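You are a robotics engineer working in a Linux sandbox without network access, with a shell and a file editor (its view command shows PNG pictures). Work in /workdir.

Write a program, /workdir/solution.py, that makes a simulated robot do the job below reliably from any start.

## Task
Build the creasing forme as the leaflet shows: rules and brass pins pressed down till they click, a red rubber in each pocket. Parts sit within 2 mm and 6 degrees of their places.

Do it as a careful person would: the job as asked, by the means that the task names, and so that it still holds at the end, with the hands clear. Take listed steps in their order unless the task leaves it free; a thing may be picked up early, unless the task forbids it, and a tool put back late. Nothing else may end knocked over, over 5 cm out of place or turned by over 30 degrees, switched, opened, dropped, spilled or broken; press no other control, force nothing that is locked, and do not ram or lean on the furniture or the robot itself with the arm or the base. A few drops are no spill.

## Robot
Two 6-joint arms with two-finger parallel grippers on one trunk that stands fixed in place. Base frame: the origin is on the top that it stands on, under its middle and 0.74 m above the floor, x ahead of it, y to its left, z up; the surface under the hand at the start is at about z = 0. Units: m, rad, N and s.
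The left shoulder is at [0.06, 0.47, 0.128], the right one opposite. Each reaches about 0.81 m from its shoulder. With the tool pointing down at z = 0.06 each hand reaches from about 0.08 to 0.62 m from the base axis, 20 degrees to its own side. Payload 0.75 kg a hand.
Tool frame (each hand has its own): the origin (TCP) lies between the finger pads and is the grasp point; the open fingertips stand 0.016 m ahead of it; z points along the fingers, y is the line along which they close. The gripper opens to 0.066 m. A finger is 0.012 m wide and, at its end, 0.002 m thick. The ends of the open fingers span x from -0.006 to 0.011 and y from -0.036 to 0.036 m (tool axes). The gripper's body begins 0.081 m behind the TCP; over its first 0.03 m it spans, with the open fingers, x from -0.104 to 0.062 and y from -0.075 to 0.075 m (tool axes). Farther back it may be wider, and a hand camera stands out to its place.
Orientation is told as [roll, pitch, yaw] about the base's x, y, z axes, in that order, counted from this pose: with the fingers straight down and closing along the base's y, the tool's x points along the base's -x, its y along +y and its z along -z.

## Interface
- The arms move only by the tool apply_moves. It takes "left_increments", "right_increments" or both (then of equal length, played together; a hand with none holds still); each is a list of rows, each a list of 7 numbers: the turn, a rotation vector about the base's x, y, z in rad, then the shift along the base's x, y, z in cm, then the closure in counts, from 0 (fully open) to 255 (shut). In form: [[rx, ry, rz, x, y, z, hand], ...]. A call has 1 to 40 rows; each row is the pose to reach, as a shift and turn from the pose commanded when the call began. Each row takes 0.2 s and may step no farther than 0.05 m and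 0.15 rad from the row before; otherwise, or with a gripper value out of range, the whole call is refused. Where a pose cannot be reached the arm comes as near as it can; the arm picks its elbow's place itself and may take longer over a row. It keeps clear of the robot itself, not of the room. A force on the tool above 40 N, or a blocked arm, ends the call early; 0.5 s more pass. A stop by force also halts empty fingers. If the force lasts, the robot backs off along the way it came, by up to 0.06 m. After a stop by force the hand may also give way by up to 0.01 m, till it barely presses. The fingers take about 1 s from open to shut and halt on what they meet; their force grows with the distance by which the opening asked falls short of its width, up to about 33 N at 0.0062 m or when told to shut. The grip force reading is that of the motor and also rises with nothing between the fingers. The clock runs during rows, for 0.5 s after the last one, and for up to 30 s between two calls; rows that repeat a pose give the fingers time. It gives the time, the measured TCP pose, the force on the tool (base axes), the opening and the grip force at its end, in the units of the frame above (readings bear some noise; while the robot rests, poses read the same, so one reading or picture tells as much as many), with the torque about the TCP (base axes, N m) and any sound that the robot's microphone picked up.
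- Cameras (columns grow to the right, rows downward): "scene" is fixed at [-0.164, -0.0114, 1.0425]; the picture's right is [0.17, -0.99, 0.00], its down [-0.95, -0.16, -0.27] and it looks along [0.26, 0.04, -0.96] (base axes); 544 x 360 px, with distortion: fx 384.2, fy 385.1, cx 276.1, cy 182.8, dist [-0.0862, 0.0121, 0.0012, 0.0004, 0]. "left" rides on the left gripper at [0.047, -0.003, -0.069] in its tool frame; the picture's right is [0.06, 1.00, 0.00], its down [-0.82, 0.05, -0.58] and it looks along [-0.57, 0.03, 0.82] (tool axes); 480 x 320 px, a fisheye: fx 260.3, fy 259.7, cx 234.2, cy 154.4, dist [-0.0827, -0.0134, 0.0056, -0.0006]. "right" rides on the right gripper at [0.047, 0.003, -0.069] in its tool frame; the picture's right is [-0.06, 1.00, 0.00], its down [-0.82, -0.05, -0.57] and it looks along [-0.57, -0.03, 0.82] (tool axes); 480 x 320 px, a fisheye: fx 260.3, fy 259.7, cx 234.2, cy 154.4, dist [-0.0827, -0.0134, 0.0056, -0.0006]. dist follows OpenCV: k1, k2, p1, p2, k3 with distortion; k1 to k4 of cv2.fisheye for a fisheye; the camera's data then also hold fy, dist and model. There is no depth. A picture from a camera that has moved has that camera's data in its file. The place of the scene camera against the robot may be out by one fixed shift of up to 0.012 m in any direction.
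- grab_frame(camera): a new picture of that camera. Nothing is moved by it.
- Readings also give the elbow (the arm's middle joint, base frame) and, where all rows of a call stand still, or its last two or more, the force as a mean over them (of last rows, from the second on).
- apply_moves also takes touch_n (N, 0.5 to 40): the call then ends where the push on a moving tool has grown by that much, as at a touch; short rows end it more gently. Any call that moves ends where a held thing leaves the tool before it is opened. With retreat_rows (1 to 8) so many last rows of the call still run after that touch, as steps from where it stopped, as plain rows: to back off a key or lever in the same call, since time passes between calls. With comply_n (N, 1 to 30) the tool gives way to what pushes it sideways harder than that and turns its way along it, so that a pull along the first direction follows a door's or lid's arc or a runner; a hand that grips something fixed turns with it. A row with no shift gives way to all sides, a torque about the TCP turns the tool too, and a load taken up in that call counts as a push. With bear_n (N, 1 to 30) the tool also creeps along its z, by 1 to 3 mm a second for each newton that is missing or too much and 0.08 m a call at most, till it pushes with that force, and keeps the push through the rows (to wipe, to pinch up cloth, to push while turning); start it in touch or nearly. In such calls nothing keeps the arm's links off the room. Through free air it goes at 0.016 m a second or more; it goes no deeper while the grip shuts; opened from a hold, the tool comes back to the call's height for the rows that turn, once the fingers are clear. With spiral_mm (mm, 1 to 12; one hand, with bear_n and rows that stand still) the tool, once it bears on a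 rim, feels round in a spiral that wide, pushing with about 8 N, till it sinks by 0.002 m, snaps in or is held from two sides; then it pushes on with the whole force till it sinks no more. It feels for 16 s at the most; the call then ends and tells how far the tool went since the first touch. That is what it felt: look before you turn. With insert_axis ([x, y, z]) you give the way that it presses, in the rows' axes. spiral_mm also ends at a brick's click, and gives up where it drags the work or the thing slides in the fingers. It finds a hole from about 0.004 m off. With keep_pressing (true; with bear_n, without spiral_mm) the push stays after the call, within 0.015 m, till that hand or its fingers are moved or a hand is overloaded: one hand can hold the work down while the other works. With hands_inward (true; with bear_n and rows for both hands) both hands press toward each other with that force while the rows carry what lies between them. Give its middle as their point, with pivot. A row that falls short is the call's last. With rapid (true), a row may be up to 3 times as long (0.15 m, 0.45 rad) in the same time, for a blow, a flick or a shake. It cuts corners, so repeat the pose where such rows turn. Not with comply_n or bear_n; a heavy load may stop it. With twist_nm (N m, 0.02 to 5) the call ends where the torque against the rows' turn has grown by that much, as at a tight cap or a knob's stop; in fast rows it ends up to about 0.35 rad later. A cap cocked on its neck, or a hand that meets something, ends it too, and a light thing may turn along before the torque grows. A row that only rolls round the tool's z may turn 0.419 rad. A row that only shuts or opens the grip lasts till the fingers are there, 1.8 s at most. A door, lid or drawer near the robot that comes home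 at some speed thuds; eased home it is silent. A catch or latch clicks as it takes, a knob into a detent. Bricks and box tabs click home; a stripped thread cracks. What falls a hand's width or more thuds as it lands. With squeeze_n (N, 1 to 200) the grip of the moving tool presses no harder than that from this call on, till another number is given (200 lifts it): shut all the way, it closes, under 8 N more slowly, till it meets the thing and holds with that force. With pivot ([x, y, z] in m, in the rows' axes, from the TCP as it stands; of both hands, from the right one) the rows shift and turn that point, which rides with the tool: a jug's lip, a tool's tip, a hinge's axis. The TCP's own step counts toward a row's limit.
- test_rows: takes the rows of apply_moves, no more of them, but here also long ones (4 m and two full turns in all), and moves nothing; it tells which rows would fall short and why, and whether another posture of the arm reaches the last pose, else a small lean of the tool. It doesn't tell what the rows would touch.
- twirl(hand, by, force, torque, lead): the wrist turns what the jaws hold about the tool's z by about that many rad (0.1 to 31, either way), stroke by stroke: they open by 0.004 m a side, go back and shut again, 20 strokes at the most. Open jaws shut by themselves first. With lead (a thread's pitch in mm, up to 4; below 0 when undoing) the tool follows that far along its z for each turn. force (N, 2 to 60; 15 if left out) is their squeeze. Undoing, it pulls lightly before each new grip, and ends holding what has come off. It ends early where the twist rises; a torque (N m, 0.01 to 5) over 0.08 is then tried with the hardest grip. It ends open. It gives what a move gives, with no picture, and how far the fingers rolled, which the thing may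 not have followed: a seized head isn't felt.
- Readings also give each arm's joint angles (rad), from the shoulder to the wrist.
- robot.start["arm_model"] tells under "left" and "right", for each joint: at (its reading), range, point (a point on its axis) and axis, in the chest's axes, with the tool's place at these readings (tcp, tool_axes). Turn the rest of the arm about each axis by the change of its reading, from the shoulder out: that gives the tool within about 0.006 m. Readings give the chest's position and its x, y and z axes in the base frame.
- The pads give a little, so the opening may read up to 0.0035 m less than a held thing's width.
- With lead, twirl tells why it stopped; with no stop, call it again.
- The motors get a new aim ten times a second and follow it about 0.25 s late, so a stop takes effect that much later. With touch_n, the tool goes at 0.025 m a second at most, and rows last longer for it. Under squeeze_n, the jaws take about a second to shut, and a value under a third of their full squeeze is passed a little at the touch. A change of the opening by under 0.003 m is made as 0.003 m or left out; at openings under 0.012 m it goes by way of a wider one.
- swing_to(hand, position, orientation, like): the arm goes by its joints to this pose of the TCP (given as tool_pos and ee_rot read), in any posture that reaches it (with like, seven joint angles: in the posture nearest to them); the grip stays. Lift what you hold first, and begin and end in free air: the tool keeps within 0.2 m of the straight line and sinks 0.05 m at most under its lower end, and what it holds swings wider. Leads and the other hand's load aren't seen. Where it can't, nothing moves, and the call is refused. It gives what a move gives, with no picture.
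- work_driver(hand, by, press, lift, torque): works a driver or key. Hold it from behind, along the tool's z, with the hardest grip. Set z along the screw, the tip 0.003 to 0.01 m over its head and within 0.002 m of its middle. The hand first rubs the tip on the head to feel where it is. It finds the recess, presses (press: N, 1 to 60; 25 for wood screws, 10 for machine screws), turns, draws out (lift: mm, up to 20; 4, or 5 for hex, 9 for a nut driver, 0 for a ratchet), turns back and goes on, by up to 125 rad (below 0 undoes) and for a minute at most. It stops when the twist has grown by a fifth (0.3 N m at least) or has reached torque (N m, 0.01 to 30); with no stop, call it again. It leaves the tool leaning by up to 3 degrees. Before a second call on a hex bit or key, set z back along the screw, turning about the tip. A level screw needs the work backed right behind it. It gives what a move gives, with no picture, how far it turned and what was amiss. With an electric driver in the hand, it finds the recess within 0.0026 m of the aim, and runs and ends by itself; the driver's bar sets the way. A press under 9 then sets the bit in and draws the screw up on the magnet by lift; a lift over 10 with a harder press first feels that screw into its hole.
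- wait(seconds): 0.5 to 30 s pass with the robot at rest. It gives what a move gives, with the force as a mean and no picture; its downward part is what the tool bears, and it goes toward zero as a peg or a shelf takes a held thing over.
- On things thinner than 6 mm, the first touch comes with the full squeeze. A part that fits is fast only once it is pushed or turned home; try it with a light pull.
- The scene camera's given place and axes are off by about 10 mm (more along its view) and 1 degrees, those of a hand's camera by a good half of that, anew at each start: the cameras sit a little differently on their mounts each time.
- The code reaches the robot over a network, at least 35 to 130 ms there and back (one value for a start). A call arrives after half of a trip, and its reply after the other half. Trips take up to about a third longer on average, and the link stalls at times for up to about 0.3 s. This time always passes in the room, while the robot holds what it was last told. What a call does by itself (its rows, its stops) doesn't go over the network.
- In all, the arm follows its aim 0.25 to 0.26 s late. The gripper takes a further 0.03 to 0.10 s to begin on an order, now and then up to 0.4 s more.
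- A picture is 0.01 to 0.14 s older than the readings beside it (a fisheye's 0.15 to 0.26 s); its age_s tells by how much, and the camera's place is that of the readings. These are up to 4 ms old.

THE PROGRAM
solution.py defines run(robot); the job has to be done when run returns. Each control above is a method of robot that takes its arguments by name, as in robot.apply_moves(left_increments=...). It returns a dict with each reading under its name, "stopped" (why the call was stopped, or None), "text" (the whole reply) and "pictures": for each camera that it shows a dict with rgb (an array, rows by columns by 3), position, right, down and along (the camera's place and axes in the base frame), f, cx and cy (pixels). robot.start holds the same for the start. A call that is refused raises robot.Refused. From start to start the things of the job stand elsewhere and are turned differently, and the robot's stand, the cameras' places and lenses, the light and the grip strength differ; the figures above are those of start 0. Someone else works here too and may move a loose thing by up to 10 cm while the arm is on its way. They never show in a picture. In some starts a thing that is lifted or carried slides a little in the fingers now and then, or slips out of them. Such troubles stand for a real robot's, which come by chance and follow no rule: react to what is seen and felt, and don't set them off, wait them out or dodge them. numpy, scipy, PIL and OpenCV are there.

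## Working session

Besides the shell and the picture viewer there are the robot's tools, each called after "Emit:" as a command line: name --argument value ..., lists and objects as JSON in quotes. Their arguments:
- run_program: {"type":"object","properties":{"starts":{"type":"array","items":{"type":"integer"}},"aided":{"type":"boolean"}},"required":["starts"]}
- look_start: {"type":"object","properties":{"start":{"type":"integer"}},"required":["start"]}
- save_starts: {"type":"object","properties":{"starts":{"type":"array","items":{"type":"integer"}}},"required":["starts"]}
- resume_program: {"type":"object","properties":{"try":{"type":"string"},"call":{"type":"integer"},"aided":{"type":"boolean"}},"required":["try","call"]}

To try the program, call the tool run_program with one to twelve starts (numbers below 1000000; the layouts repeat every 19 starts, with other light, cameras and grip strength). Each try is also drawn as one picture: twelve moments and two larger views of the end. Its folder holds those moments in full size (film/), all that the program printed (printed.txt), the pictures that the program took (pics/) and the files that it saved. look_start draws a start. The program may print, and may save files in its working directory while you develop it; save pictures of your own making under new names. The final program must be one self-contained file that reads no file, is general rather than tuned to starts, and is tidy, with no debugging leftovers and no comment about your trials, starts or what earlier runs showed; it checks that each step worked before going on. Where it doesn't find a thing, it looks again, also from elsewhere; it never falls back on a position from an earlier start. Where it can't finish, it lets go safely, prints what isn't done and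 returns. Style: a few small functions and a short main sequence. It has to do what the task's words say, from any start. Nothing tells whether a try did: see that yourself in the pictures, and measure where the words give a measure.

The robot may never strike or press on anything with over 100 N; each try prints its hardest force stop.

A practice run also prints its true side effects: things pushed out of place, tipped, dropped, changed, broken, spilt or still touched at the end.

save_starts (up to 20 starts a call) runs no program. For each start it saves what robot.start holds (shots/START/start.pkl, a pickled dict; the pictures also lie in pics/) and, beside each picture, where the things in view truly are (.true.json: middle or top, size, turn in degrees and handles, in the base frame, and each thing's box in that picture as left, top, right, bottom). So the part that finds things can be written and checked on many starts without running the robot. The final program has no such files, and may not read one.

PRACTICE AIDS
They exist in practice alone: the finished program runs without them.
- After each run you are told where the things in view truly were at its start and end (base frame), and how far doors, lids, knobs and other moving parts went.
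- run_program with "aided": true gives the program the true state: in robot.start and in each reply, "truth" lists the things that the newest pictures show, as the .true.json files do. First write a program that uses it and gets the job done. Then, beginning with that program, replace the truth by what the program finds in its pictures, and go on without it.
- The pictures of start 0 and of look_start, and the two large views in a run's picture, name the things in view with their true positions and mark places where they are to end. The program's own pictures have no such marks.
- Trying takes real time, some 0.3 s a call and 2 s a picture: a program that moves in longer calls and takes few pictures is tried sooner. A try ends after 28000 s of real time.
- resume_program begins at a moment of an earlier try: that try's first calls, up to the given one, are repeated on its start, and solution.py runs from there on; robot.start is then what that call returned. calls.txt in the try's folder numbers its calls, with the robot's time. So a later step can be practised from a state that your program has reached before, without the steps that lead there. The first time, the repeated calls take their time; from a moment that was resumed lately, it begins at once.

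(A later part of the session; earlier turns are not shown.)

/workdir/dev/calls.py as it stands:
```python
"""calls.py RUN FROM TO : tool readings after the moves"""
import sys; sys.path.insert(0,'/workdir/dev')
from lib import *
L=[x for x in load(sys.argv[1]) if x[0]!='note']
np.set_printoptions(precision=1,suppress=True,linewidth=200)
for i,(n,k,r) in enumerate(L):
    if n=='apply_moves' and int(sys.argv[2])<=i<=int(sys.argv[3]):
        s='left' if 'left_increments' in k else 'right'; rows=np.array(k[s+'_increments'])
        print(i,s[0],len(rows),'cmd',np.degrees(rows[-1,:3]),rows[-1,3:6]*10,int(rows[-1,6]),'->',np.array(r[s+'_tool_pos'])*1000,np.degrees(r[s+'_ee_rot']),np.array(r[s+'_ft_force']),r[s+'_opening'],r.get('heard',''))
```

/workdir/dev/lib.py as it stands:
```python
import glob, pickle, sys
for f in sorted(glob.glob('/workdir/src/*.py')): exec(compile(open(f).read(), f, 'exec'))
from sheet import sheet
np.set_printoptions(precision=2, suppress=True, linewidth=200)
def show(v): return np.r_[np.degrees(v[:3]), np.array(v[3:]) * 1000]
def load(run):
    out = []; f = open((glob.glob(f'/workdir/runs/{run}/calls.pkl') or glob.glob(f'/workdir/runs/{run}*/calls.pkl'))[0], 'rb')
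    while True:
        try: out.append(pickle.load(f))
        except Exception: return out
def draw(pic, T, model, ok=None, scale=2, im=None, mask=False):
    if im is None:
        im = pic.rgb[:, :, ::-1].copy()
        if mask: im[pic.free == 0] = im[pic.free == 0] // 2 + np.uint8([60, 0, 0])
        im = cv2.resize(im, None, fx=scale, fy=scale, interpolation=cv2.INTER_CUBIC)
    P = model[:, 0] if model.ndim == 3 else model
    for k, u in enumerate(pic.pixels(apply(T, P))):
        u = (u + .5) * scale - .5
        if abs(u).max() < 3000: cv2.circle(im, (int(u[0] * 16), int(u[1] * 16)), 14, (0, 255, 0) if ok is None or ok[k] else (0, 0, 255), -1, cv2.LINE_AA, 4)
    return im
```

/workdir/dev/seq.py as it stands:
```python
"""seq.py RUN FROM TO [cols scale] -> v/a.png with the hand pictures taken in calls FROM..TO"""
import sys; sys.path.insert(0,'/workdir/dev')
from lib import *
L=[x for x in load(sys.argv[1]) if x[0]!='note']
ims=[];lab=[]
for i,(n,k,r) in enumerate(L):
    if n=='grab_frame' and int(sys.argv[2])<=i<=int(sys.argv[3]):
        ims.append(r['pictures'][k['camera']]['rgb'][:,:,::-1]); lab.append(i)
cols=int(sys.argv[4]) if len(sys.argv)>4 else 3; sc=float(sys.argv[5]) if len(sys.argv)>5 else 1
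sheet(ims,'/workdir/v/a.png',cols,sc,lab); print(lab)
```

Emit:
run_program --starts '[2,14,16,214,217,219,224,226,210,212]' --aided true

```text
start 2: the program ran to its end; ended at 1285 s after 1207 calls; force stops 0; side effects: none; picture: runs/032_start2/film.png
truly, at the start (base frame, m): ejection rubber middle [0.091, -0.15, 0.009], turned -55.0 degrees; ejection rubber middle [0.017, -0.121, 0.009], turned -69.0 degrees; ejection rubber middle [0.017, -0.198, 0.009], turned -85.0 degrees; ejection rubber middle [0.09, -0.276, 0.009], turned -62.0 degrees; long creasing rule middle [0.169, 0.337, 0.022], turned -65.0 degrees; long creasing rule middle [0.184, 0.305, 0.022], turned -65.0 degrees; long creasing rule middle [0.199, 0.272, 0.022], turned -65.0 degrees; long creasing rule middle [0.214, 0.239, 0.022], turned -65.0 degrees; medium creasing rule middle [0.15, -0.26, 0.022], turned -79.0 degrees; medium creasing rule middle [0.186, -0.253, 0.022], turned -79.0 degrees; medium creasing rule middle [0.221, -0.246, 0.022], turned -79.0 degrees; medium creasing rule middle [0.256, -0.239, 0.022], turned -79.0 degrees; short creasing rule middle [0.165, -0.332, 0.022], turned -79.0 degrees; short creasing rule middle [0.2, -0.325, 0.022], turned -79.0 degrees; short creasing rule middle [0.236, -0.318, 0.022], turned -79.0 degrees; short creasing rule middle [0.271, -0.311, 0.022], turned -79.0 degrees
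truly, at the end (base frame, m): ejection rubber middle [0.175, 0.08, 0.021], turned -90.0 degrees; ejection rubber middle [0.175, 0.03, 0.021], turned -90.0 degrees; ejection rubber middle [0.175, -0.07, 0.021], turned -90.0 degrees; ejection rubber middle [0.175, -0.02, 0.021], turned -90.0 degrees; long creasing rule middle [0.175, -0.05, 0.017], turned -90.0 degrees; long creasing rule middle [0.175, 0.01, 0.017], turned -90.0 degrees; long creasing rule middle [0.175, 0.05, 0.017], turned -90.0 degrees; long creasing rule middle [0.175, 0.11, 0.017], turned -90.0 degrees; medium creasing rule middle [0.09, -0.02, 0.017], turned -90.0 degrees; medium creasing rule middle [0.26, 0.08, 0.017], turned -90.0 degrees; medium creasing rule middle [0.222, 0.08, 0.017], turned -90.0 degrees; medium creasing rule middle [0.128, -0.02, 0.017], turned -90.0 degrees; short creasing rule middle [0.128, 0.03, 0.017], turned -90.0 degrees; short creasing rule middle [0.222, 0.03, 0.017], turned -90.0 degrees; short creasing rule middle [0.222, -0.07, 0.017], turned -90.0 degrees; short creasing rule middle [0.128, -0.07, 0.017], turned -90.0 degrees

start 14: the program ran to its end; ended at 1304 s after 1356 calls; force stops 0; side effects: none; picture: runs/032_start14/film.png
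truly, at the start (base frame, m): ejection rubber middle [0.335, 0.089, 0.009], turned 85.0 degrees; ejection rubber middle [0.34, 0.205, 0.009], turned 66.0 degrees; ejection rubber middle [0.356, 0.281, 0.009], turned 132.0 degrees; ejection rubber middle [0.283, 0.215, 0.009], turned 59.0 degrees; long creasing rule middle [0.256, -0.403, 0.022], turned 87.0 degrees; long creasing rule middle [0.258, -0.367, 0.022], turned 87.0 degrees; long creasing rule middle [0.26, -0.331, 0.022], turned 87.0 degrees; long creasing rule middle [0.262, -0.295, 0.022], turned 87.0 degrees; medium creasing rule middle [0.185, 0.166, 0.022], turned 69.0 degrees; medium creasing rule middle [0.151, 0.179, 0.022], turned 69.0 degrees; medium creasing rule middle [0.117, 0.192, 0.022], turned 69.0 degrees; medium creasing rule middle [0.084, 0.204, 0.022], turned 69.0 degrees; short creasing rule middle [0.211, 0.236, 0.022], turned 69.0 degrees; short creasing rule middle [0.177, 0.248, 0.022], turned 69.0 degrees; short creasing rule middle [0.143, 0.261, 0.022], turned 69.0 degrees; short creasing rule middle [0.11, 0.274, 0.022], turned 69.0 degrees
truly, at the end (base frame, m): ejection rubber middle [0.175, 0.02, 0.021], turned 90.0 degrees; ejection rubber middle [0.175, -0.03, 0.021], turned 90.0 degrees; ejection rubber middle [0.175, -0.13, 0.021], turned 91.0 degrees; ejection rubber middle [0.175, -0.08, 0.021], turned 90.0 degrees; long creasing rule middle [0.175, 0.0, 0.017], turned 90.0 degrees; long creasing rule middle [0.175, -0.06, 0.017], turned 90.0 degrees; long creasing rule middle [0.175, -0.1, 0.017], turned 90.0 degrees; long creasing rule middle [0.175, -0.16, 0.017], turned 90.0 degrees; medium creasing rule middle [0.26, -0.03, 0.017], turned 90.0 degrees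; medium creasing rule middle [0.128, -0.13, 0.017], turned 90.0 degrees; medium creasing rule middle [0.09, -0.13, 0.017], turned 90.0 degrees; medium creasing rule middle [0.222, -0.03, 0.017], turned 90.0 degrees; short creasing rule middle [0.222, 0.02, 0.017], turned 90.0 degrees; short creasing rule middle [0.222, -0.08, 0.017], turned 90.0 degrees; brass lay pin middle [0.263, 0.04, 0.017], turned 144.0 degrees; brass lay pin middle [0.263, -0.145, 0.018], turned 117.0 degrees

start 16: the program ran to its end; ended at 1201 s after 1192 calls; force stops 0; side effects: none; picture: runs/032_start16/film.png
truly, at the start (base frame, m): ejection rubber middle [0.025, -0.092, 0.009], turned -86.0 degrees; ejection rubber middle [0.144, -0.305, 0.009], turned -129.0 degrees; ejection rubber middle [0.069, -0.227, 0.009], turned -96.0 degrees; ejection rubber middle [0.016, -0.252, 0.009], turned -101.0 degrees; long creasing rule middle [0.261, 0.37, 0.022], turned -54.0 degrees; long creasing rule middle [0.282, 0.341, 0.022], turned -54.0 degrees; long creasing rule middle [0.304, 0.312, 0.022], turned -54.0 degrees; long creasing rule middle [0.325, 0.283, 0.022], turned -54.0 degrees; medium creasing rule middle [0.215, -0.224, 0.022], turned -89.0 degrees; medium creasing rule middle [0.251, -0.224, 0.022], turned -89.0 degrees; medium creasing rule middle [0.287, -0.223, 0.022], turned -89.0 degrees; medium creasing rule middle [0.323, -0.223, 0.022], turned -89.0 degrees; short creasing rule middle [0.216, -0.298, 0.022], turned -89.0 degrees; short creasing rule middle [0.252, -0.298, 0.022], turned -89.0 degrees; short creasing rule middle [0.288, -0.297, 0.022], turned -89.0 degrees; short creasing rule middle [0.324, -0.297, 0.022], turned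 -89.0 degrees
truly, at the end (base frame, m): ejection rubber middle [0.175, 0.03, 0.021], turned 90.0 degrees; ejection rubber middle [0.175, 0.08, 0.021], turned 90.0 degrees; ejection rubber middle [0.175, -0.02, 0.021], turned 90.0 degrees; ejection rubber middle [0.175, -0.07, 0.021], turned 90.0 degrees; long creasing rule middle [0.175, -0.05, 0.017], turned -90.0 degrees; long creasing rule middle [0.175, 0.01, 0.017], turned -90.0 degrees; long creasing rule middle [0.175, 0.05, 0.017], turned -90.0 degrees; long creasing rule middle [0.175, 0.11, 0.017], turned 90.0 degrees; medium creasing rule middle [0.26, 0.08, 0.017], turned -90.0 degrees; medium creasing rule middle [0.222, 0.08, 0.017], turned -90.0 degrees; medium creasing rule middle [0.09, -0.02, 0.017], turned -90.0 degrees; medium creasing rule middle [0.128, -0.02, 0.017], turned -90.0 degrees; short creasing rule middle [0.222, -0.07, 0.017], turned -90.0 degrees; short creasing rule middle [0.222, 0.03, 0.017], turned -90.0 degrees; brass lay pin middle [0.087, -0.09, 0.018], turned -135.0 degrees; brass lay pin middle [0.087, 0.095, 0.017], turned -93.0 degrees

start 214: the program ran to its end; ended at 1499 s after 1476 calls; force stops 0; side effects: none; picture: runs/032_start214/film.png
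truly, at the start (base frame, m): ejection rubber middle [0.562, 0.158, 0.009], turned 129.0 degrees; ejection rubber middle [0.562, 0.217, 0.009], turned 102.0 degrees; ejection rubber middle [0.598, 0.274, 0.009], turned 126.0 degrees; ejection rubber middle [0.541, 0.373, 0.009], turned 103.0 degrees; long creasing rule middle [0.36, -0.373, 0.022], turned 72.0 degrees; long creasing rule middle [0.371, -0.338, 0.022], turned 72.0 degrees; long creasing rule middle [0.382, -0.304, 0.022], turned 72.0 degrees; long creasing rule middle [0.393, -0.27, 0.022], turned 72.0 degrees; medium creasing rule middle [0.455, 0.27, 0.022], turned 89.0 degrees; medium creasing rule middle [0.419, 0.27, 0.022], turned 89.0 degrees; medium creasing rule middle [0.383, 0.271, 0.022], turned 89.0 degrees; medium creasing rule middle [0.347, 0.272, 0.022], turned 89.0 degrees; short creasing rule middle [0.457, 0.344, 0.022], turned 89.0 degrees; short creasing rule middle [0.421, 0.344, 0.022], turned 89.0 degrees; short creasing rule middle [0.385, 0.345, 0.022], turned 89.0 degrees; short creasing rule middle [0.349, 0.346, 0.022], turned 89.0 degrees
truly, at the end (base frame, m): ejection rubber middle [0.425, -0.08, 0.021], turned 89.0 degrees; ejection rubber middle [0.425, -0.03, 0.021], turned 90.0 degrees; ejection rubber middle [0.425, 0.07, 0.021], turned 90.0 degrees; ejection rubber middle [0.425, 0.02, 0.021], turned 90.0 degrees; long creasing rule middle [0.425, 0.05, 0.017], turned -90.0 degrees; long creasing rule middle [0.425, -0.01, 0.017], turned -90.0 degrees; long creasing rule middle [0.425, -0.05, 0.017], turned 90.0 degrees; long creasing rule middle [0.425, -0.11, 0.017], turned 90.0 degrees; medium creasing rule middle [0.378, -0.08, 0.017], turned 90.0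 degrees; medium creasing rule middle [0.472, 0.02, 0.017], turned 90.0 degrees; medium creasing rule middle [0.51, 0.02, 0.017], turned -90.0 degrees; medium creasing rule middle [0.34, -0.08, 0.017], turned 90.0 degrees; short creasing rule middle [0.378, -0.03, 0.017], turned 90.0 degrees; short creasing rule middle [0.378, 0.07, 0.017], turned 90.0 degrees; short creasing rule middle [0.472, 0.07, 0.017], turned 90.0 degrees; short creasing rule middle [0.472, -0.03, 0.017], turned 90.0 degrees

start 217: the program ran to its end; ended at 1641 s after 1630 calls; force stops 0; side effects: none; picture: runs/032_start217/film.png
truly, at the start (base frame, m): ejection rubber middle [-0.002, -0.167, 0.009], turned -61.0 degrees; ejection rubber middle [0.017, -0.253, 0.009], turned -126.0 degrees; ejection rubber middle [0.003, -0.297, 0.009], turned -104.0 degrees; ejection rubber middle [0.124, -0.249, 0.009], turned -115.0 degrees; long creasing rule middle [0.203, 0.369, 0.022], turned -64.0 degrees; long creasing rule middle [0.218, 0.336, 0.022], turned -64.0 degrees; long creasing rule middle [0.234, 0.304, 0.022], turned -64.0 degrees; long creasing rule middle [0.249, 0.271, 0.022], turned -64.0 degrees; medium creasing rule middle [0.235, -0.243, 0.022], turned -121.0 degrees; medium creasing rule middle [0.266, -0.262, 0.022], turned -121.0 degrees; medium creasing rule middle [0.297, -0.28, 0.022], turned -121.0 degrees; medium creasing rule middle [0.328, -0.298, 0.022], turned -121.0 degrees; short creasing rule middle [0.197, -0.307, 0.022], turned -121.0 degrees; short creasing rule middle [0.228, -0.325, 0.022], turned -121.0 degrees; short creasing rule middle [0.259, -0.344, 0.022], turned -121.0 degrees; short creasing rule middle [0.29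, -0.362, 0.022], turned -121.0 degrees
truly, at the end (base frame, m): ejection rubber middle [0.175, 0.03, 0.021], turned -90.0 degrees; ejection rubber middle [0.175, -0.02, 0.021], turned 90.0 degrees; ejection rubber middle [0.175, -0.07, 0.021], turned 90.0 degrees; ejection rubber middle [0.175, 0.08, 0.021], turned 90.0 degrees; long creasing rule middle [0.175, 0.11, 0.017], turned -90.0 degrees; long creasing rule middle [0.175, -0.05, 0.017], turned -90.0 degrees; long creasing rule middle [0.175, 0.01, 0.017], turned -90.0 degrees; long creasing rule middle [0.175, 0.05, 0.017], turned -90.0 degrees; medium creasing rule middle [0.26, 0.08, 0.017], turned -90.0 degrees; medium creasing rule middle [0.222, 0.08, 0.017], turned -90.0 degrees; medium creasing rule middle [0.128, -0.02, 0.017], turned -90.0 degrees; medium creasing rule middle [0.09, -0.02, 0.017], turned -90.0 degrees; short creasing rule middle [0.222, -0.07, 0.017], turned -90.0 degrees; brass lay pin middle [0.193, -0.109, 0.018], turned 6.0 degrees; brass lay pin middle [0.114, -0.105, 0.022], turned -100.0 degrees; short rule holder middle [0.265, -0.299, 0.009], turned -122.0 degrees

start 219: the program ran to its end; ended at 1456 s after 1503 calls; force stops 0; side effects: none; picture: runs/032_start219/film.png
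truly, at the start (base frame, m): ejection rubber middle [0.01, -0.221, 0.009], turned -114.0 degrees; ejection rubber middle [0.142, -0.185, 0.009], turned -132.0 degrees; ejection rubber middle [0.043, -0.31, 0.009], turned -79.0 degrees; ejection rubber middle [0.122, -0.261, 0.009], turned -100.0 degrees; long creasing rule middle [0.218, 0.372, 0.022], turned -72.0 degrees; long creasing rule middle [0.229, 0.338, 0.022], turned -72.0 degrees; long creasing rule middle [0.24, 0.303, 0.022], turned -72.0 degrees; long creasing rule middle [0.251, 0.269, 0.022], turned -72.0 degrees; medium creasing rule middle [0.243, -0.26, 0.022], turned -100.0 degrees; medium creasing rule middle [0.279, -0.266, 0.022], turned -100.0 degrees; medium creasing rule middle [0.314, -0.272, 0.022], turned -100.0 degrees; medium creasing rule middle [0.35, -0.278, 0.022], turned -100.0 degrees; short creasing rule middle [0.231, -0.332, 0.022], turned -100.0 degrees; short creasing rule middle [0.266, -0.339, 0.022], turned -100.0 degrees; short creasing rule middle [0.302, -0.345, 0.022], turned -100.0 degrees; short creasing rule middle [0.337, -0.351, 0.022], turned -100.0 degrees
truly, at the end (base frame, m): ejection rubber middle [0.175, -0.02, 0.021], turned 90.0 degrees; ejection rubber middle [0.175, 0.08, 0.021], turned -90.0 degrees; ejection rubber middle [0.175, -0.07, 0.021], turned -90.0 degrees; ejection rubber middle [0.175, 0.03, 0.021], turned -90.0 degrees; long creasing rule middle [0.175, -0.05, 0.017], turned -90.0 degrees; long creasing rule middle [0.175, 0.01, 0.017], turned -90.0 degrees; long creasing rule middle [0.175, 0.05, 0.017], turned -90.0 degrees; long creasing rule middle [0.175, 0.11, 0.017], turned -90.0 degrees; medium creasing rule middle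 [0.26, 0.08, 0.017], turned -90.0 degrees; medium creasing rule middle [0.09, -0.02, 0.017], turned -90.0 degrees; medium creasing rule middle [0.222, 0.08, 0.017], turned -90.0 degrees; medium creasing rule middle [0.128, -0.02, 0.017], turned 90.0 degrees; short creasing rule middle [0.128, 0.03, 0.017], turned -90.0 degrees; short creasing rule middle [0.222, -0.07, 0.017], turned -90.0 degrees; short creasing rule middle [0.222, 0.03, 0.017], turned -90.0 degrees; brass lay pin middle [0.087, 0.095, 0.018], turned -59.0 degrees

start 224: the program ran to its end; ended at 1211 s after 1162 calls; force stops 0; side effects: none; picture: runs/032_start224/film.png
truly, at the start (base frame, m): ejection rubber middle [0.082, -0.154, 0.009], turned -43.0 degrees; ejection rubber middle [0.044, -0.208, 0.009], turned -118.0 degrees; ejection rubber middle [0.042, -0.247, 0.009], turned -93.0 degrees; ejection rubber middle [0.126, -0.305, 0.009], turned -96.0 degrees; long creasing rule middle [0.307, 0.283, 0.022], turned -94.0 degrees; long creasing rule middle [0.305, 0.247, 0.022], turned -94.0 degrees; long creasing rule middle [0.302, 0.211, 0.022], turned -94.0 degrees; long creasing rule middle [0.299, 0.175, 0.022], turned -94.0 degrees; medium creasing rule middle [0.206, -0.204, 0.022], turned -78.0 degrees; medium creasing rule middle [0.241, -0.196, 0.022], turned -78.0 degrees; medium creasing rule middle [0.276, -0.189, 0.022], turned -78.0 degrees; medium creasing rule middle [0.311, -0.182, 0.022], turned -78.0 degrees; short creasing rule middle [0.221, -0.276, 0.022], turned -78.0 degrees; short creasing rule middle [0.256, -0.269, 0.022], turned -78.0 degrees; short creasing rule middle [0.291, -0.262, 0.022], turned -78.0 degrees; short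 creasing rule middle [0.326, -0.254, 0.022], turned -78.0 degrees
truly, at the end (base frame, m): ejection rubber middle [0.175, -0.07, 0.021], turned -90.0 degrees; ejection rubber middle [0.175, -0.02, 0.021], turned 89.0 degrees; ejection rubber middle [0.175, 0.03, 0.021], turned 90.0 degrees; ejection rubber middle [0.175, 0.08, 0.021], turned -90.0 degrees; long creasing rule middle [0.175, 0.11, 0.017], turned 90.0 degrees; long creasing rule middle [0.175, 0.05, 0.017], turned 90.0 degrees; long creasing rule middle [0.175, 0.01, 0.017], turned 90.0 degrees; long creasing rule middle [0.175, -0.05, 0.017], turned 90.0 degrees; medium creasing rule middle [0.26, 0.08, 0.017], turned -90.0 degrees; medium creasing rule middle [0.222, 0.08, 0.017], turned -90.0 degrees; medium creasing rule middle [0.09, -0.02, 0.017], turned -90.0 degrees; medium creasing rule middle [0.128, -0.02, 0.017], turned -90.0 degrees; short creasing rule middle [0.222, 0.03, 0.017], turned -90.0 degrees; short creasing rule middle [0.222, -0.07, 0.017], turned -90.0 degrees; short creasing rule middle [0.128, -0.07, 0.017], turned -90.0 degrees; short creasing rule middle [0.128, 0.03, 0.017], turned -91.0 degrees

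start 226: the program ran to its end; ended at 2183 s after 1754 calls; force stops 0; side effects: none; picture: runs/032_start226/film.png
truly, at the start (base frame, m): ejection rubber middle [0.022, -0.178, 0.009], turned -93.0 degrees; ejection rubber middle [-0.001, -0.224, 0.009], turned -92.0 degrees; ejection rubber middle [0.041, -0.32, 0.009], turned -92.0 degrees; ejection rubber middle [0.127, -0.348, 0.009], turned -127.0 degrees; long creasing rule middle [0.116, 0.317, 0.022], turned -99.0 degrees; long creasing rule middle [0.111, 0.281, 0.022], turned -99.0 degrees; long creasing rule middle [0.105, 0.245, 0.022], turned -99.0 degrees; long creasing rule middle [0.1, 0.21, 0.022], turned -99.0 degrees; medium creasing rule middle [0.207, -0.252, 0.022], turned -63.0 degrees; medium creasing rule middle [0.239, -0.236, 0.022], turned -63.0 degrees; medium creasing rule middle [0.271, -0.219, 0.022], turned -63.0 degrees; medium creasing rule middle [0.303, -0.203, 0.022], turned -63.0 degrees; short creasing rule middle [0.24, -0.318, 0.022], turned -63.0 degrees; short creasing rule middle [0.272, -0.302, 0.022], turned -63.0 degrees; short creasing rule middle [0.304, -0.286, 0.022], turned -63.0 degrees; short creasing rule middle [0.336, -0.269, 0.022], turned -63.0 degrees
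truly, at the end (base frame, m): ejection rubber middle [0.175, -0.02, 0.021], turned 90.0 degrees; ejection rubber middle [0.175, 0.03, 0.021], turned 90.0 degrees; ejection rubber middle [0.175, 0.08, 0.021], turned -90.0 degrees; ejection rubber middle [0.127, -0.348, 0.009], turned -127.0 degrees; long creasing rule middle [0.175, 0.11, 0.017], turned -90.0 degrees; long creasing rule middle [0.175, -0.05, 0.017], turned -90.0 degrees; long creasing rule middle [0.175, 0.01, 0.017], turned -90.0 degrees; long creasing rule middle [0.175, 0.05, 0.017], turned -90.0 degrees; medium creasing rule middle [0.09, -0.02, 0.017], turned -90.0 degrees; medium creasing rule middle [0.26, 0.08, 0.017], turned -90.0 degrees; medium creasing rule middle [0.222, 0.08, 0.017], turned -90.0 degrees; medium creasing rule middle [0.128, -0.02, 0.017], turned 90.0 degrees; short creasing rule middle [0.128, 0.03, 0.017], turned -90.0 degrees; short creasing rule middle [0.128, -0.07, 0.017], turned -90.0 degrees; short creasing rule middle [0.222, 0.03, 0.017], turned -90.0 degrees; short creasing rule middle [0.222, -0.07, 0.017], turned -90.0 degrees

start 210: the program ran to its end; ended at 1673 s after 1608 calls; force stops 0; side effects: none; picture: runs/032_start210/film.png
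truly, at the start (base frame, m): ejection rubber middle [0.032, -0.115, 0.009], turned -63.0 degrees; ejection rubber middle [0.073, -0.222, 0.009], turned -53.0 degrees; ejection rubber middle [0.061, -0.329, 0.009], turned -67.0 degrees; long creasing rule middle [0.202, 0.383, 0.022], turned -54.0 degrees; long creasing rule middle [0.223, 0.354, 0.022], turned -54.0 degrees; long creasing rule middle [0.244, 0.325, 0.022], turned -54.0 degrees; long creasing rule middle [0.266, 0.296, 0.022], turned -54.0 degrees; medium creasing rule middle [0.176, -0.31, 0.022], turned -68.0 degrees; medium creasing rule middle [0.209, -0.297, 0.022], turned -68.0 degrees; medium creasing rule middle [0.242, -0.283, 0.022], turned -68.0 degrees; medium creasing rule middle [0.276, -0.27, 0.022], turned -68.0 degrees; short creasing rule middle [0.204, -0.379, 0.022], turned -68.0 degrees; short creasing rule middle [0.237, -0.365, 0.022], turned -68.0 degrees; short creasing rule middle [0.27, -0.352, 0.022], turned -68.0 degrees; short creasing rule middle [0.304, -0.338, 0.022], turned -68.0 degrees; brass lay pin middle [0.145, 0.33, 0.022], turned -54.0 degrees
truly, at the end (base frame, m): ejection rubber middle [0.175, -0.07, 0.021], turned -90.0 degrees; ejection rubber middle [0.175, -0.02, 0.021], turned -90.0 degrees; ejection rubber middle [0.175, 0.03, 0.021], turned -90.0 degrees; ejection rubber middle [0.175, 0.08, 0.021], turned 90.0 degrees; long creasing rule middle [0.175, -0.05, 0.017], turned -90.0 degrees; long creasing rule middle [0.175, 0.01, 0.017], turned -90.0 degrees; long creasing rule middle [0.175, 0.05, 0.017], turned -90.0 degrees; long creasing rule middle [0.175, 0.11, 0.017], turned -90.0 degrees; medium creasing rule middle [0.09, -0.02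, 0.017], turned -90.0 degrees; medium creasing rule middle [0.26, 0.08, 0.017], turned -90.0 degrees; medium creasing rule middle [0.222, 0.08, 0.017], turned -90.0 degrees; medium creasing rule middle [0.128, -0.02, 0.017], turned -90.0 degrees; short creasing rule middle [0.222, 0.03, 0.017], turned -90.0 degrees; short creasing rule middle [0.128, -0.07, 0.017], turned -90.0 degrees; brass lay pin middle [0.087, 0.095, 0.017], turned -81.0 degrees; brass lay pin middle [0.193, -0.109, 0.017], turned 8.0 degrees

start 212: the program ran to its end; ended at 1506 s after 1463 calls; force stops 7, the hardest at 64 N; side effects: none; picture: runs/032_start212/film.png
truly, at the start (base frame, m): ejection rubber middle [0.346, 0.154, 0.009], turned 109.0 degrees; ejection rubber middle [0.243, 0.319, 0.009], turned 96.0 degrees; ejection rubber middle [0.293, 0.278, 0.009], turned 122.0 degrees; ejection rubber middle [0.185, 0.473, 0.009], turned 59.0 degrees; long creasing rule middle [0.105, -0.283, 0.022], turned 58.0 degrees; long creasing rule middle [0.125, -0.252, 0.022], turned 58.0 degrees; long creasing rule middle [0.144, -0.222, 0.022], turned 58.0 degrees; long creasing rule middle [0.163, -0.192, 0.022], turned 58.0 degrees; medium creasing rule middle [0.095, 0.236, 0.022], turned 85.0 degrees; medium creasing rule middle [0.059, 0.239, 0.022], turned 85.0 degrees; medium creasing rule middle [0.023, 0.243, 0.022], turned 85.0 degrees; medium creasing rule middle [-0.013, 0.246, 0.022], turned 85.0 degrees; short creasing rule middle [0.101, 0.31, 0.022], turned 85.0 degrees; short creasing rule middle [0.066, 0.313, 0.022], turned 85.0 degrees; short creasing rule middle [0.03, 0.316, 0.022], turned 85.0 degrees; short creasing rule middle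 [-0.006, 0.32, 0.022], turned 85.0 degrees
truly, at the end (base frame, m): ejection rubber middle [0.175, 0.12, 0.021], turned 90.0 degrees; ejection rubber middle [0.175, 0.02, 0.021], turned 90.0 degrees; ejection rubber middle [0.175, 0.07, 0.021], turned 90.0 degrees; ejection rubber middle [0.175, -0.03, 0.021], turned 90.0 degrees; long creasing rule middle [0.175, 0.1, 0.017], turned -90.0 degrees; long creasing rule middle [0.175, 0.04, 0.017], turned -90.0 degrees; long creasing rule middle [0.175, 0.0, 0.017], turned -90.0 degrees; long creasing rule middle [0.175, -0.06, 0.017], turned -90.0 degrees; medium creasing rule middle [0.09, -0.03, 0.017], turned 90.0 degrees; medium creasing rule middle [0.26, 0.07, 0.017], turned 90.0 degrees; medium creasing rule middle [0.222, 0.07, 0.017], turned 90.0 degrees; medium creasing rule middle [0.128, -0.03, 0.017], turned 90.0 degrees; short creasing rule middle [0.128, 0.02, 0.017], turned 90.0 degrees; short creasing rule middle [0.128, 0.12, 0.017], turned -90.0 degrees; brass lay pin middle [0.157, 0.159, 0.018], turned 148.0 degrees; brass lay pin middle [0.263, -0.045, 0.017], turned 62.0 degrees
```

```bash
cd /workdir; cat > dev/sum.sh <<'E'
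#!/bin/bash
for d in /workdir/runs/$1_*; do echo "== ${d##*/} homes $(grep -c '^  home' $d/out.txt) relays $(grep -c '\] False' $d/out.txt) regrips $(grep -A1 '^  off' $d/out.txt | grep -c closed)"; grep -n -e ^END -e GAVE -e ^TROUBLE -e '^LOST' -e '\* .*stopped' -e '\* .*reach' -e '   not ' -e thud $d/out.txt | cut -c1-${2:-190} | head -${3:-12}; done
E
chmod +x dev/sum.sh; dev/sum.sh 032; python3 dev/ent.py 032
```

```text
== 032_start14 homes 5 relays 2 regrips 0
27:   not rack of long rules that is the other rack
1073:END [] ej:30/0 ej:30/0 ej:30/0 ej:30/0 lo:28/0 lo:28/0 lo:28/0 lo:28/0 me:28/0 me:28/0 me:28/0 me:28/0 sh:28/0 sh:28/0 sh:28/0 sh:28/0
== 032_start16 homes 3 relays 1 regrips 0
27:   not rack of long rules that is the other rack
667:    * 830.3 right hand out of reach, approached as far as the arm can: row 1 (row 1: the arm would meet the robot's body; short by 0.01 m and 0.017 rad)
678:    * 844.9 right hand out of reach, approached as far as the arm can: row 1 (row 1: the arm would meet the robot's body; short by 0.012 m and 0.017 rad)
944:END [] ej:30/0 ej:30/0 ej:30/0 ej:30/0 lo:28/0 lo:28/0 lo:28/0 lo:28/0 me:28/0 me:28/0 me:28/0 me:28/0 sh:28/0 sh:28/0 sh:28/0 br:29/1
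== 032_start2 homes 4 relays 0 regrips 0
27:   not rack of long rules that is the other rack
955:END [] ej:30/0 ej:30/0 ej:30/0 ej:30/0 lo:28/0 lo:28/0 lo:28/0 lo:28/0 me:28/0 me:28/0 me:28/0 me:28/0 sh:28/0 sh:28/0 sh:28/0 sh:28/0
== 032_start210 homes 6 relays 0 regrips 0
2:   not forme the forme is not where it seemed to be
29:   not rack of long rules that is the other rack
31:   not rack of long rules the rack of long rules is not where it seemed to be
1254:END [] ej:30/0 ej:30/0 ej:30/0 ej:30/0 lo:28/0 lo:28/0 lo:28/0 lo:28/0 me:28/0 me:28/0 me:28/0 me:28/0 sh:28/0 sh:28/0 sh:28/0 br:28/0
== 032_start212 homes 6 relays 4 regrips 0
969:    * 1231.4 stopped in row 2 (left hand): the force on the tool passed its limit at 64 N (the readings are from after the stop); the commanded pose is now the measured one
970:TROUBLE stopped in row 2 (left hand): the force on the tool passed its limit at 64 N (the readings are from after the stop); the commanded pose is now the measured one
977:    * 1246.3 stopped in row 2 (left hand): the force on the tool passed its limit at 61 N (the readings are from after the stop); the commanded pose is now the measured one
978:TROUBLE stopped in row 2 (left hand): the force on the tool passed its limit at 61 N (the readings are from after the stop); the commanded pose is now the measured one
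984:    * 1260.5 stopped in row 3 (left hand): the force on the tool passed its limit at 41 N (the readings are from after the stop); the commanded pose is now the measured one
985:TROUBLE stopped in row 3 (left hand): the force on the tool passed its limit at 41 N (the readings are from after the stop); the commanded pose is now the measured one
992:    * 1275.8 stopped in row 2 (left hand): the force on the tool passed its limit at 46 N (the readings are from after the stop); the commanded pose is now the measured one
993:TROUBLE stopped in row 2 (left hand): the force on the tool passed its limit at 46 N (the readings are from after the stop); the commanded pose is now the measured one
1000:    * 1291.0 stopped in row 3 (left hand): the force on the tool passed its limit at 41 N (the readings are from after the stop); the commanded pose is now the measured one
1001:TROUBLE stopped in row 3 (left hand): the force on the tool passed its limit at 41 N (the readings are from after the stop); the commanded pose is now the measured one
1007:    * 1304.8 stopped in row 3 (left hand): the force on the tool passed its limit at 49 N (the readings are from after the stop); the commanded pose is now the measured one
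1008:TROUBLE stopped in row 3 (left hand): the force on the tool passed its limit at 49 N (the readings are from after the stop); the commanded pose is now the measured one
== 032_start214 homes 11 relays 3 regrips 0
1167:END [] ej:30/0 ej:30/0 ej:30/0 ej:30/0 lo:28/0 lo:28/0 lo:28/0 lo:28/0 me:28/0 me:28/0 me:28/0 me:28/0 sh:28/0 sh:28/0 sh:28/0 sh:28/0
== 032_start217 homes 8 relays 3 regrips 0
27:   not rack of long rules that is the other rack
985:LOST? 0.0  (array([ 0.1 , -0.09,  0.05]), [([0.137, 0.327, 0.022], -64.0, 0, [0.01, 0.033]), ([0.157, 0.286, 0.022], -64.0, 0, [0.01, 0.033])])
986:TROUBLE the brass pin was not gripped
1011:TROUBLE the brass pin was not gripped
1201:TROUBLE no brass pin can be brought to its place
1204:TROUBLE no brass pin can be brought to its place
1207:TROUBLE no brass pin can be brought to its place
1216:TROUBLE the brass pin was not gripped
1225:TROUBLE the brass pin was not gripped
1234:TROUBLE the brass pin was not gripped
1243:TROUBLE the brass pin was not gripped
1252:TROUBLE the brass pin was not gripped
== 032_start219 homes 4 relays 0 regrips 0
1175:END [] ej:30/0 ej:30/0 ej:30/0 ej:30/0 lo:28/0 lo:28/0 lo:28/0 lo:28/0 me:28/0 me:28/0 me:28/0 me:28/0 sh:28/0 sh:28/0 sh:28/0 sh:28/0
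== 032_start224 homes 3 relays 1 regrips 0
27:   not rack of long rules that is the other rack
636:TROUBLE the rubber was not seen
924:END [] ej:30/0 ej:30/0 ej:30/0 ej:30/0 lo:28/0 lo:28/0 lo:28/0 lo:28/0 me:28/0 me:28/0 me:28/0 me:28/0 sh:28/0 sh:28/0 sh:28/0 sh:28/0
== 032_start226 homes 5 relays 1 regrips 0
670:   not rubber there is no room beside a rubber
738:   not rubber there is no room beside a rubber
772:   not rubber there is no room beside a rubber
775:   not rubber there is no room beside a rubber
810:   not rubber there is no room beside a rubber
813:   not rubber there is no room beside a rubber
814:TROUBLE the rubber was not found
818:   not rubber there is no room beside a rubber
821:   not rubber there is no room beside a rubber
822:TROUBLE the rubber was not found
826:   not rubber there is no room beside a rubber
829:   not rubber there is no room beside a rubber
('brass pin', 'even') {'OK': 1, 'nosink': 1}
('brass pin', 'first') {'OK': 32, 'nosink': 4, 'nopush': 3, 'slid': 1}
('brass pin', 'odd') {'OK': 6, 'nosink': 2}
('long rule', 'even') {'OK': 1, 'slid': 2}
('long rule', 'first') {'OK': 31, 'slid': 6, 'nosink': 5}
('long rule', 'odd') {'OK': 10, 'nosink': 2, 'slid': 1}
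('medium rule', 'even') {'slid': 2, 'OK': 3}
('medium rule', 'first') {'OK': 28, 'nosink': 7, 'slid': 9}
('medium rule', 'odd') {'OK': 13, 'slid': 3, 'nosink': 2}
('rubber', 'even') {'OK': 1}
('rubber', 'first') {'OK': 36, 'nosink': 3, 'slid': 1, 'nopush': 1}
('rubber', 'odd') {'OK': 5}
('short rule', 'even') {'slid': 1, 'OK': 3, 'nosink': 1}
('short rule', 'first') {'nosink': 6, 'OK': 35}
('short rule', 'odd') {'nosink': 3, 'OK': 3, 'slid': 2}
```

```bash
cd /workdir; sed -n '960,972p;1008,1024p' runs/032_start212/out.txt | cut -c1-150; echo ======; awk '/^brass pin/{c++} c>=1' runs/032_start217/out.txt | grep -v '^      sight' | cut -c1-150 | head -48; echo =====; sed -n '664,671p' runs/032_start226/out.txt | cut -c1-200
```

```text
      push 5.3 high 4.7 [3.7, 6.7, 9.7]  -
      push 8.5 high 4.7 [3.4, 6.4, 14.0]  -
  pushed 8.5 left 4.7  -
  placed 1  -
checkpoint 1205
brass pin [('left', 1.0, 10, array([119.,  18.]))] True 1150.1
      sight forme 115 0.79 [-2.8   0.77 -0.36 -3.5  29.54 24.16]
      sight forme 35 0.44 [ 1.57 -0.47  0.46 -0.21 -1.99 -3.57]
      sight forme 34 0.44 [ 1.62 -0.54  0.38 -0.21 -1.99 -3.73]
    * 1231.4 stopped in row 2 (left hand): the force on the tool passed its limit at 64 N (the readings are from after the stop); the commanded pose i
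TROUBLE stopped in row 2 (left hand): the force on the tool passed its limit at 64 N (the readings are from after the stop); the commanded pose is now
checkpoint 1215
brass pin [('left', 2.3, 20, array([119.,  18.]))] True 1237.2
TROUBLE stopped in row 3 (left hand): the force on the tool passed its limit at 49 N (the readings are from after the stop); the commanded pose is now
checkpoint 1266
brass pin [('left', 2.7, 20, array([119.,  18.]))] True 1310.5
      sight forme 89 0.57 [  2.41   1.19   1.19   6.77 -11.8  -14.69]
      sight forme 29 0.36 [ 0.28 -0.51  0.25 -2.3   0.33 -2.  ]
      sight forme 26 0.39 [ 0.24 -0.08  0.19 -1.81  0.17 -1.41]
      sight forme 24 0.34 [ 0.12 -0.11  0.17 -2.2   1.13 -1.84]
      sight forme 25 0.40 [ 0.54  0.02 -0.01 -1.88 -1.35 -1.44]
    * 1321.7 stopped in row 2 (left hand): the force on the tool passed its limit at 48 N (the readings are from after the stop); the commanded pose i
TROUBLE stopped in row 2 (left hand): the force on the tool passed its limit at 48 N (the readings are from after the stop); the commanded pose is now
checkpoint 1279
brass pin [('left', 1.5, 0, array([119.,  18.]))] True 1327.8
      sight forme 101 0.82 [ -0.23  -1.62   0.31  -1.23 -12.41 -10.15]
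      sight forme 97 0.82 [-0.   -0.24  0.02  0.34 -0.57  0.15]
      sight forme 88 0.88 [-0.17 -0.09 -0.17 -0.76 -0.21  0.31]
      sight forme 87 0.91 [-0.03 -0.07  0.04  0.43 -0.19  0.41]
  closed brass pin [-0.05 -0.12  0.23  0.22  1.15  1.04] opening 0.0088
======
brass pin [('left', 2.2, 20, array([119.,  18.]))] False 517.3
  closed brass pin [ 0.28 -0.05 -0.05 -0.02  0.35 -0.31] opening 0.0084
  tamp [ 0.27  0.36  0.01 -1.72 -0.25 -1.44] brass  [0.206, -0.108, 0.029] y-39 t3 [0.017, 0.041] dz18.1
  off [ 0.    0.41  0.    0.16  0.   -1.74]
  hold [0.72 0.   0.  ] brass  [0.206, -0.11, 0.054] y-39 t2 [0.042, 0.066] dz18.7
  enter 0 2 [0. 1.] q2 1.17 miss [-0.56  0.33  0.14]
    stage [ 0.   -3.23 -2.22] low 0.0 brass  [0.193, -0.109, 0.028] y-41 t15 [0.015, 0.04] dz17.3
    stage [ 0.   -1.67 -3.24] low 0.0 brass  [0.195, -0.109, 0.027] y-41 t16 [0.014, 0.04] dz17.6
    stage [ 0.   -0.16 -4.15] low 0.0 brass  [0.193, -0.11, 0.025] y-38 t7 [0.013, 0.037] dz18.2
      push 1.5 high 8.0 [0.3, 2.0, 5.2]  brass  [0.193, -0.11, 0.025] y-38 t7 [0.013, 0.037] dz18.2
      push 3.1 high 7.9 [5.8, -26.6, -1.7]  brass  [0.193, -0.11, 0.025] y-38 t6 [0.013, 0.037] dz17.4
      push 5.3 high 8.0 [5.8, -23.8, -0.9]  brass  [0.193, -0.11, 0.025] y-38 t5 [0.013, 0.037] dz17.9
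      push 5.3 high 3.6 [-2.1, 11.3, 5.4]  brass  [0.193, -0.109, 0.021] y-36 t2 [0.01, 0.033] dz18.2
      push 8.5 high 4.0 [4.7, -20.8, 2.4]  brass  [0.193, -0.109, 0.021] y-36 t2 [0.009, 0.033] dz18.6
  pushed 8.5 left 3.6  brass  [0.193, -0.109, 0.021] y-36 t2 [0.009, 0.033] dz18.6
  placed 0  brass  [0.193, -0.109, 0.021] y-36 t2 [0.009, 0.033] dz63.8
checkpoint 1135
brass pin [('right', 0.0, 0, array([100., -88.]))] True 1075.5
  closed brass pin [-0.39 -0.22 -0.18 -0.48 -0.07  0.49] opening 0.0084
  tamp [ 0.24  0.44  0.06 -0.88  0.   -2.74] -
  off [ 0.    0.66  0.   -0.42  0.   -2.24]
  hold [ 1.28 -0.    0.  ] -
  enter 0 2 [0. 1.] q2 1.90 miss [-0.04  0.51 -0.26]
    stage [ 0.   -1.79 -2.38] low 0.0 -
    stage [ 0.   -1.63 -3.87] low 0.0 -
    stage [ 0.    1.15 -2.96] low 0.0 -
      push 1.5 high 9.0 [0.5, 12.5, -3.3]  -
      push 3.1 high 9.1 [-1.5, 2.4, 14.2]  -
      push 5.3 high 9.0 [0.6, 2.3, 15.4]  -
      push 8.5 high 8.4 [-0.1, 7.2, 16.7]  -
  pushed 8.5 left 8.4  -
  failed the brass pin does not go down
  tamp [ 0.21 -0.08 -0.31 -1.74  0.65 -3.73] -
  off [ 0.    0.58  0.   -1.71  0.   -5.97]
  closed brass pin [ 0.13 -0.21 -0.09 -0.68  0.26  0.35] opening 0.0086
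  hold [ 0.12 -0.   -0.  ] -
  enter 1 2 [0. 1.] q2 1.89 miss [-0.03 -0.29  1.33]
    stage [ 0.   -2.64 -0.23] low 0.0 -
    stage [ 0.  -2.6 -0.4] low 1.2 -
    stage [ 0.   -2.47 -0.41] low 2.2 -
    stage [ 0.   -2.42 -0.45] low 2.5 -
    stage [ 0.   -0.87 -0.56] low 2.5 -
  failed the corner does not sink into the seat
  tamp [ 0.35  0.13  0.14  0.02  2.13 -1.24] -
  off [ 0.    0.34  0.   -0.8   0.   -0.89]
  hold [ 1.21 -0.    0.  ] -
  enter 2 2 [ 0. -1.] q2 1.89 miss [ 0.16 -0.77 -0.23]
    stage [ 0.   -1.28 -0.75] low 0.0 -
=====
      push 8.7 high 0.1 [1.6, 8.0, 7.9] snap short  [0.222, -0.07, 0.017] y-90 t1 [0.006, 0.029] dz19.8
  pushed 8.7 left 0.1 snap short  [0.222, -0.07, 0.017] y-90 t1 [0.006, 0.029] dz19.8
  placed 0 snap short  [0.222, -0.07, 0.017] y-90 t0 [0.005, 0.028] dz65.0
checkpoint 815
rubber 68 1.0 [   0.01    0.02  141.95  125.83 -346.88   15.85]
draw out [ 125.83 -346.88   15.85] [ 161.17 -280.73   15.85] [0.89, 0.8, 0.61, 0.5, 0.46, 0.49, 0.5]
   not rubber there is no room beside a rubber
rubber 88 0.92 [   0.39    0.04   -5.4    38.13 -318.62   15.68]
```

```bash
cd /workdir; awk '/^brass pin/{c++} c>=1' runs/032_start217/out.txt | grep -v '^      sight' | cut -c1-120 | sed -n '49,72p'; python3 dev/seq.py 032_start212 1206 1214 3 0.8; python3 dev/calls.py 032_start212 1204 1215 | cut -c1-150
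```

```text
    stage [ 0.   -1.64 -1.6 ] low 0.0 -
    stage [ 0.    0.99 -0.67] low 0.0 -
  failed the corner does not sink into the seat
  tamp [-0.28 -0.65 -0.15 -0.99  1.4  -3.27] -
  off [ 0.   -0.31  0.   -2.13  0.   -4.19]
  closed brass pin [ 0.22  0.18 -0.14  0.14  1.06  0.92] opening 0.0
  failed the brass pin was not gripped
LOST? 0.0  (array([ 0.1 , -0.09,  0.05]), [([0.137, 0.327, 0.022], -64.0, 0, [0.01, 0.033]), ([0.157, 0.286, 0.022], -64
TROUBLE the brass pin was not gripped
checkpoint 1262
  home 0 right
      push 1.5 high 13.2 [-0.2, 4.2, 6.7]  brass  [0.099, -0.102, 0.029] y-17 t0 [0.017, 0.04] dz28.7
      push 1.5 high 9.3 [0.2, 1.6, 4.6]  brass  [0.099, -0.102, 0.029] y-17 t0 [0.017, 0.04] dz23.8
      push 1.5 high 5.7 [-0.5, 0.2, 4.2]  brass  [0.099, -0.102, 0.029] y-17 t0 [0.017, 0.04] dz21.1
      push 5.5 high 2.2 [0.2, 7.4, 9.4]  brass  [0.099, -0.102, 0.029] y-17 t0 [0.017, 0.04] dz17.7
      push 5.5 high 0.7 [-2.2, 0.7, 11.1]  brass  [0.099, -0.102, 0.029] y-17 t0 [0.017, 0.04] dz16.2
      push 8.7 high 0.2 [0.2, 6.2, 12.8]  brass  [0.099, -0.102, 0.029] y-17 t0 [0.017, 0.04] dz15.7
      push 13.2 high -0.0 [-1.7, -0.5, 12.7]  brass  [0.099, -0.102, 0.029] y-17 t0 [0.017, 0.04] dz15.4
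      push 19.5 high -0.0 [-1.7, 7.3, 19.4]  brass  [0.099, -0.102, 0.029] y-17 t0 [0.017, 0.04] dz15.4
      push 28.2 high -0.0 [-3.5, 10.7, 22.2]  brass  [0.099, -0.102, 0.029] y-17 t0 [0.017, 0.04] dz15.4
      push 28.2 high -1.6 [-3.5, 19.4, 34.0]  brass  [0.099, -0.102, 0.029] y-17 t0 [0.017, 0.04] dz13.9
      push 40.5 high -1.8 [-2.9, 18.4, 33.0]  brass  [0.099, -0.102, 0.029] y-17 t0 [0.017, 0.04] dz13.7
  pushed 40.5 left -1.8  brass  [0.099, -0.102, 0.029] y-17 t0 [0.017, 0.04] dz13.7
brass pin [('right', 0.0, 0, array([100., -88.]))] True 1251.0
[1208, 1210, 1212]
1204 r 2 cmd [0. 0. 0.] [0. 0. 0.] 189 -> [263.6 -38.5  33.8] [-1.1 -2.3 69.3] [-0.2 -0.3  0. ] 0.0168 
1205 r 6 cmd [ 1.1 -0.7 -0.4] [ 1.1  0.7 56.4] 189 -> [263.  -39.8  79.7] [-1.4 -2.7 69.2] [ 1.1 -0.2 -7.6] 0.0168 
1206 r 14 cmd [ -3.1   4.  -66.3] [  54.8 -441.6  131.9] 189 -> [ 317.7 -473.6  232.6] [-1.7 -0.6  2.6] [-9.   1.9 -8.1] 0.0168 
1207 l 17 cmd [ -6.2  -9.7 -67. ] [ -61.3 -514.5 -151.5] 189 -> [262.3 -45.1  83.7] [ -2.7 -11.4 -63.1] [-7.4 20.  -2.7] 0.0172 
1209 l 4 cmd [ 2.5 -0.6  0.6] [  2.9 -29.6 -53.9] 189 -> [264.  -73.9  32.7] [ -1.5  -9.9 -63.1] [-9.1 25.9  3.8] 0.0172 
1211 l 3 cmd [0.8 0.2 0.2] [  2.1   2.9 -20.7] 189 -> [264.2 -74.1  32.5] [ -1.3 -10.  -63.4] [-6.3 13.5 25.7] 0.0172 
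1213 l 3 cmd [0.6 0.1 0.3] [  0.6   0.9 -24.2] 189 -> [263.9 -74.1  32.9] [ -1.3 -10.3 -63.5] [ 3.6 -8.9  3.8] 0.0172 
1214 l 6 cmd [-1.4 -0.4 -0.4] [-0.7 -0.1 60. ] 189 -> [262.4 -72.8  72.1] [ -1.3  -9.7 -63.6] [-0.8  0.9 -7.4] 0.0172 
1215 l 17 cmd [ 5.7 10.7 67.4] [ 58.6 540.7 133.1] 189 -> [320.3 460.8 235.4] [-2.1 -1.   3.8] [-9.  -0.7 -8.7] 0.0172 
```

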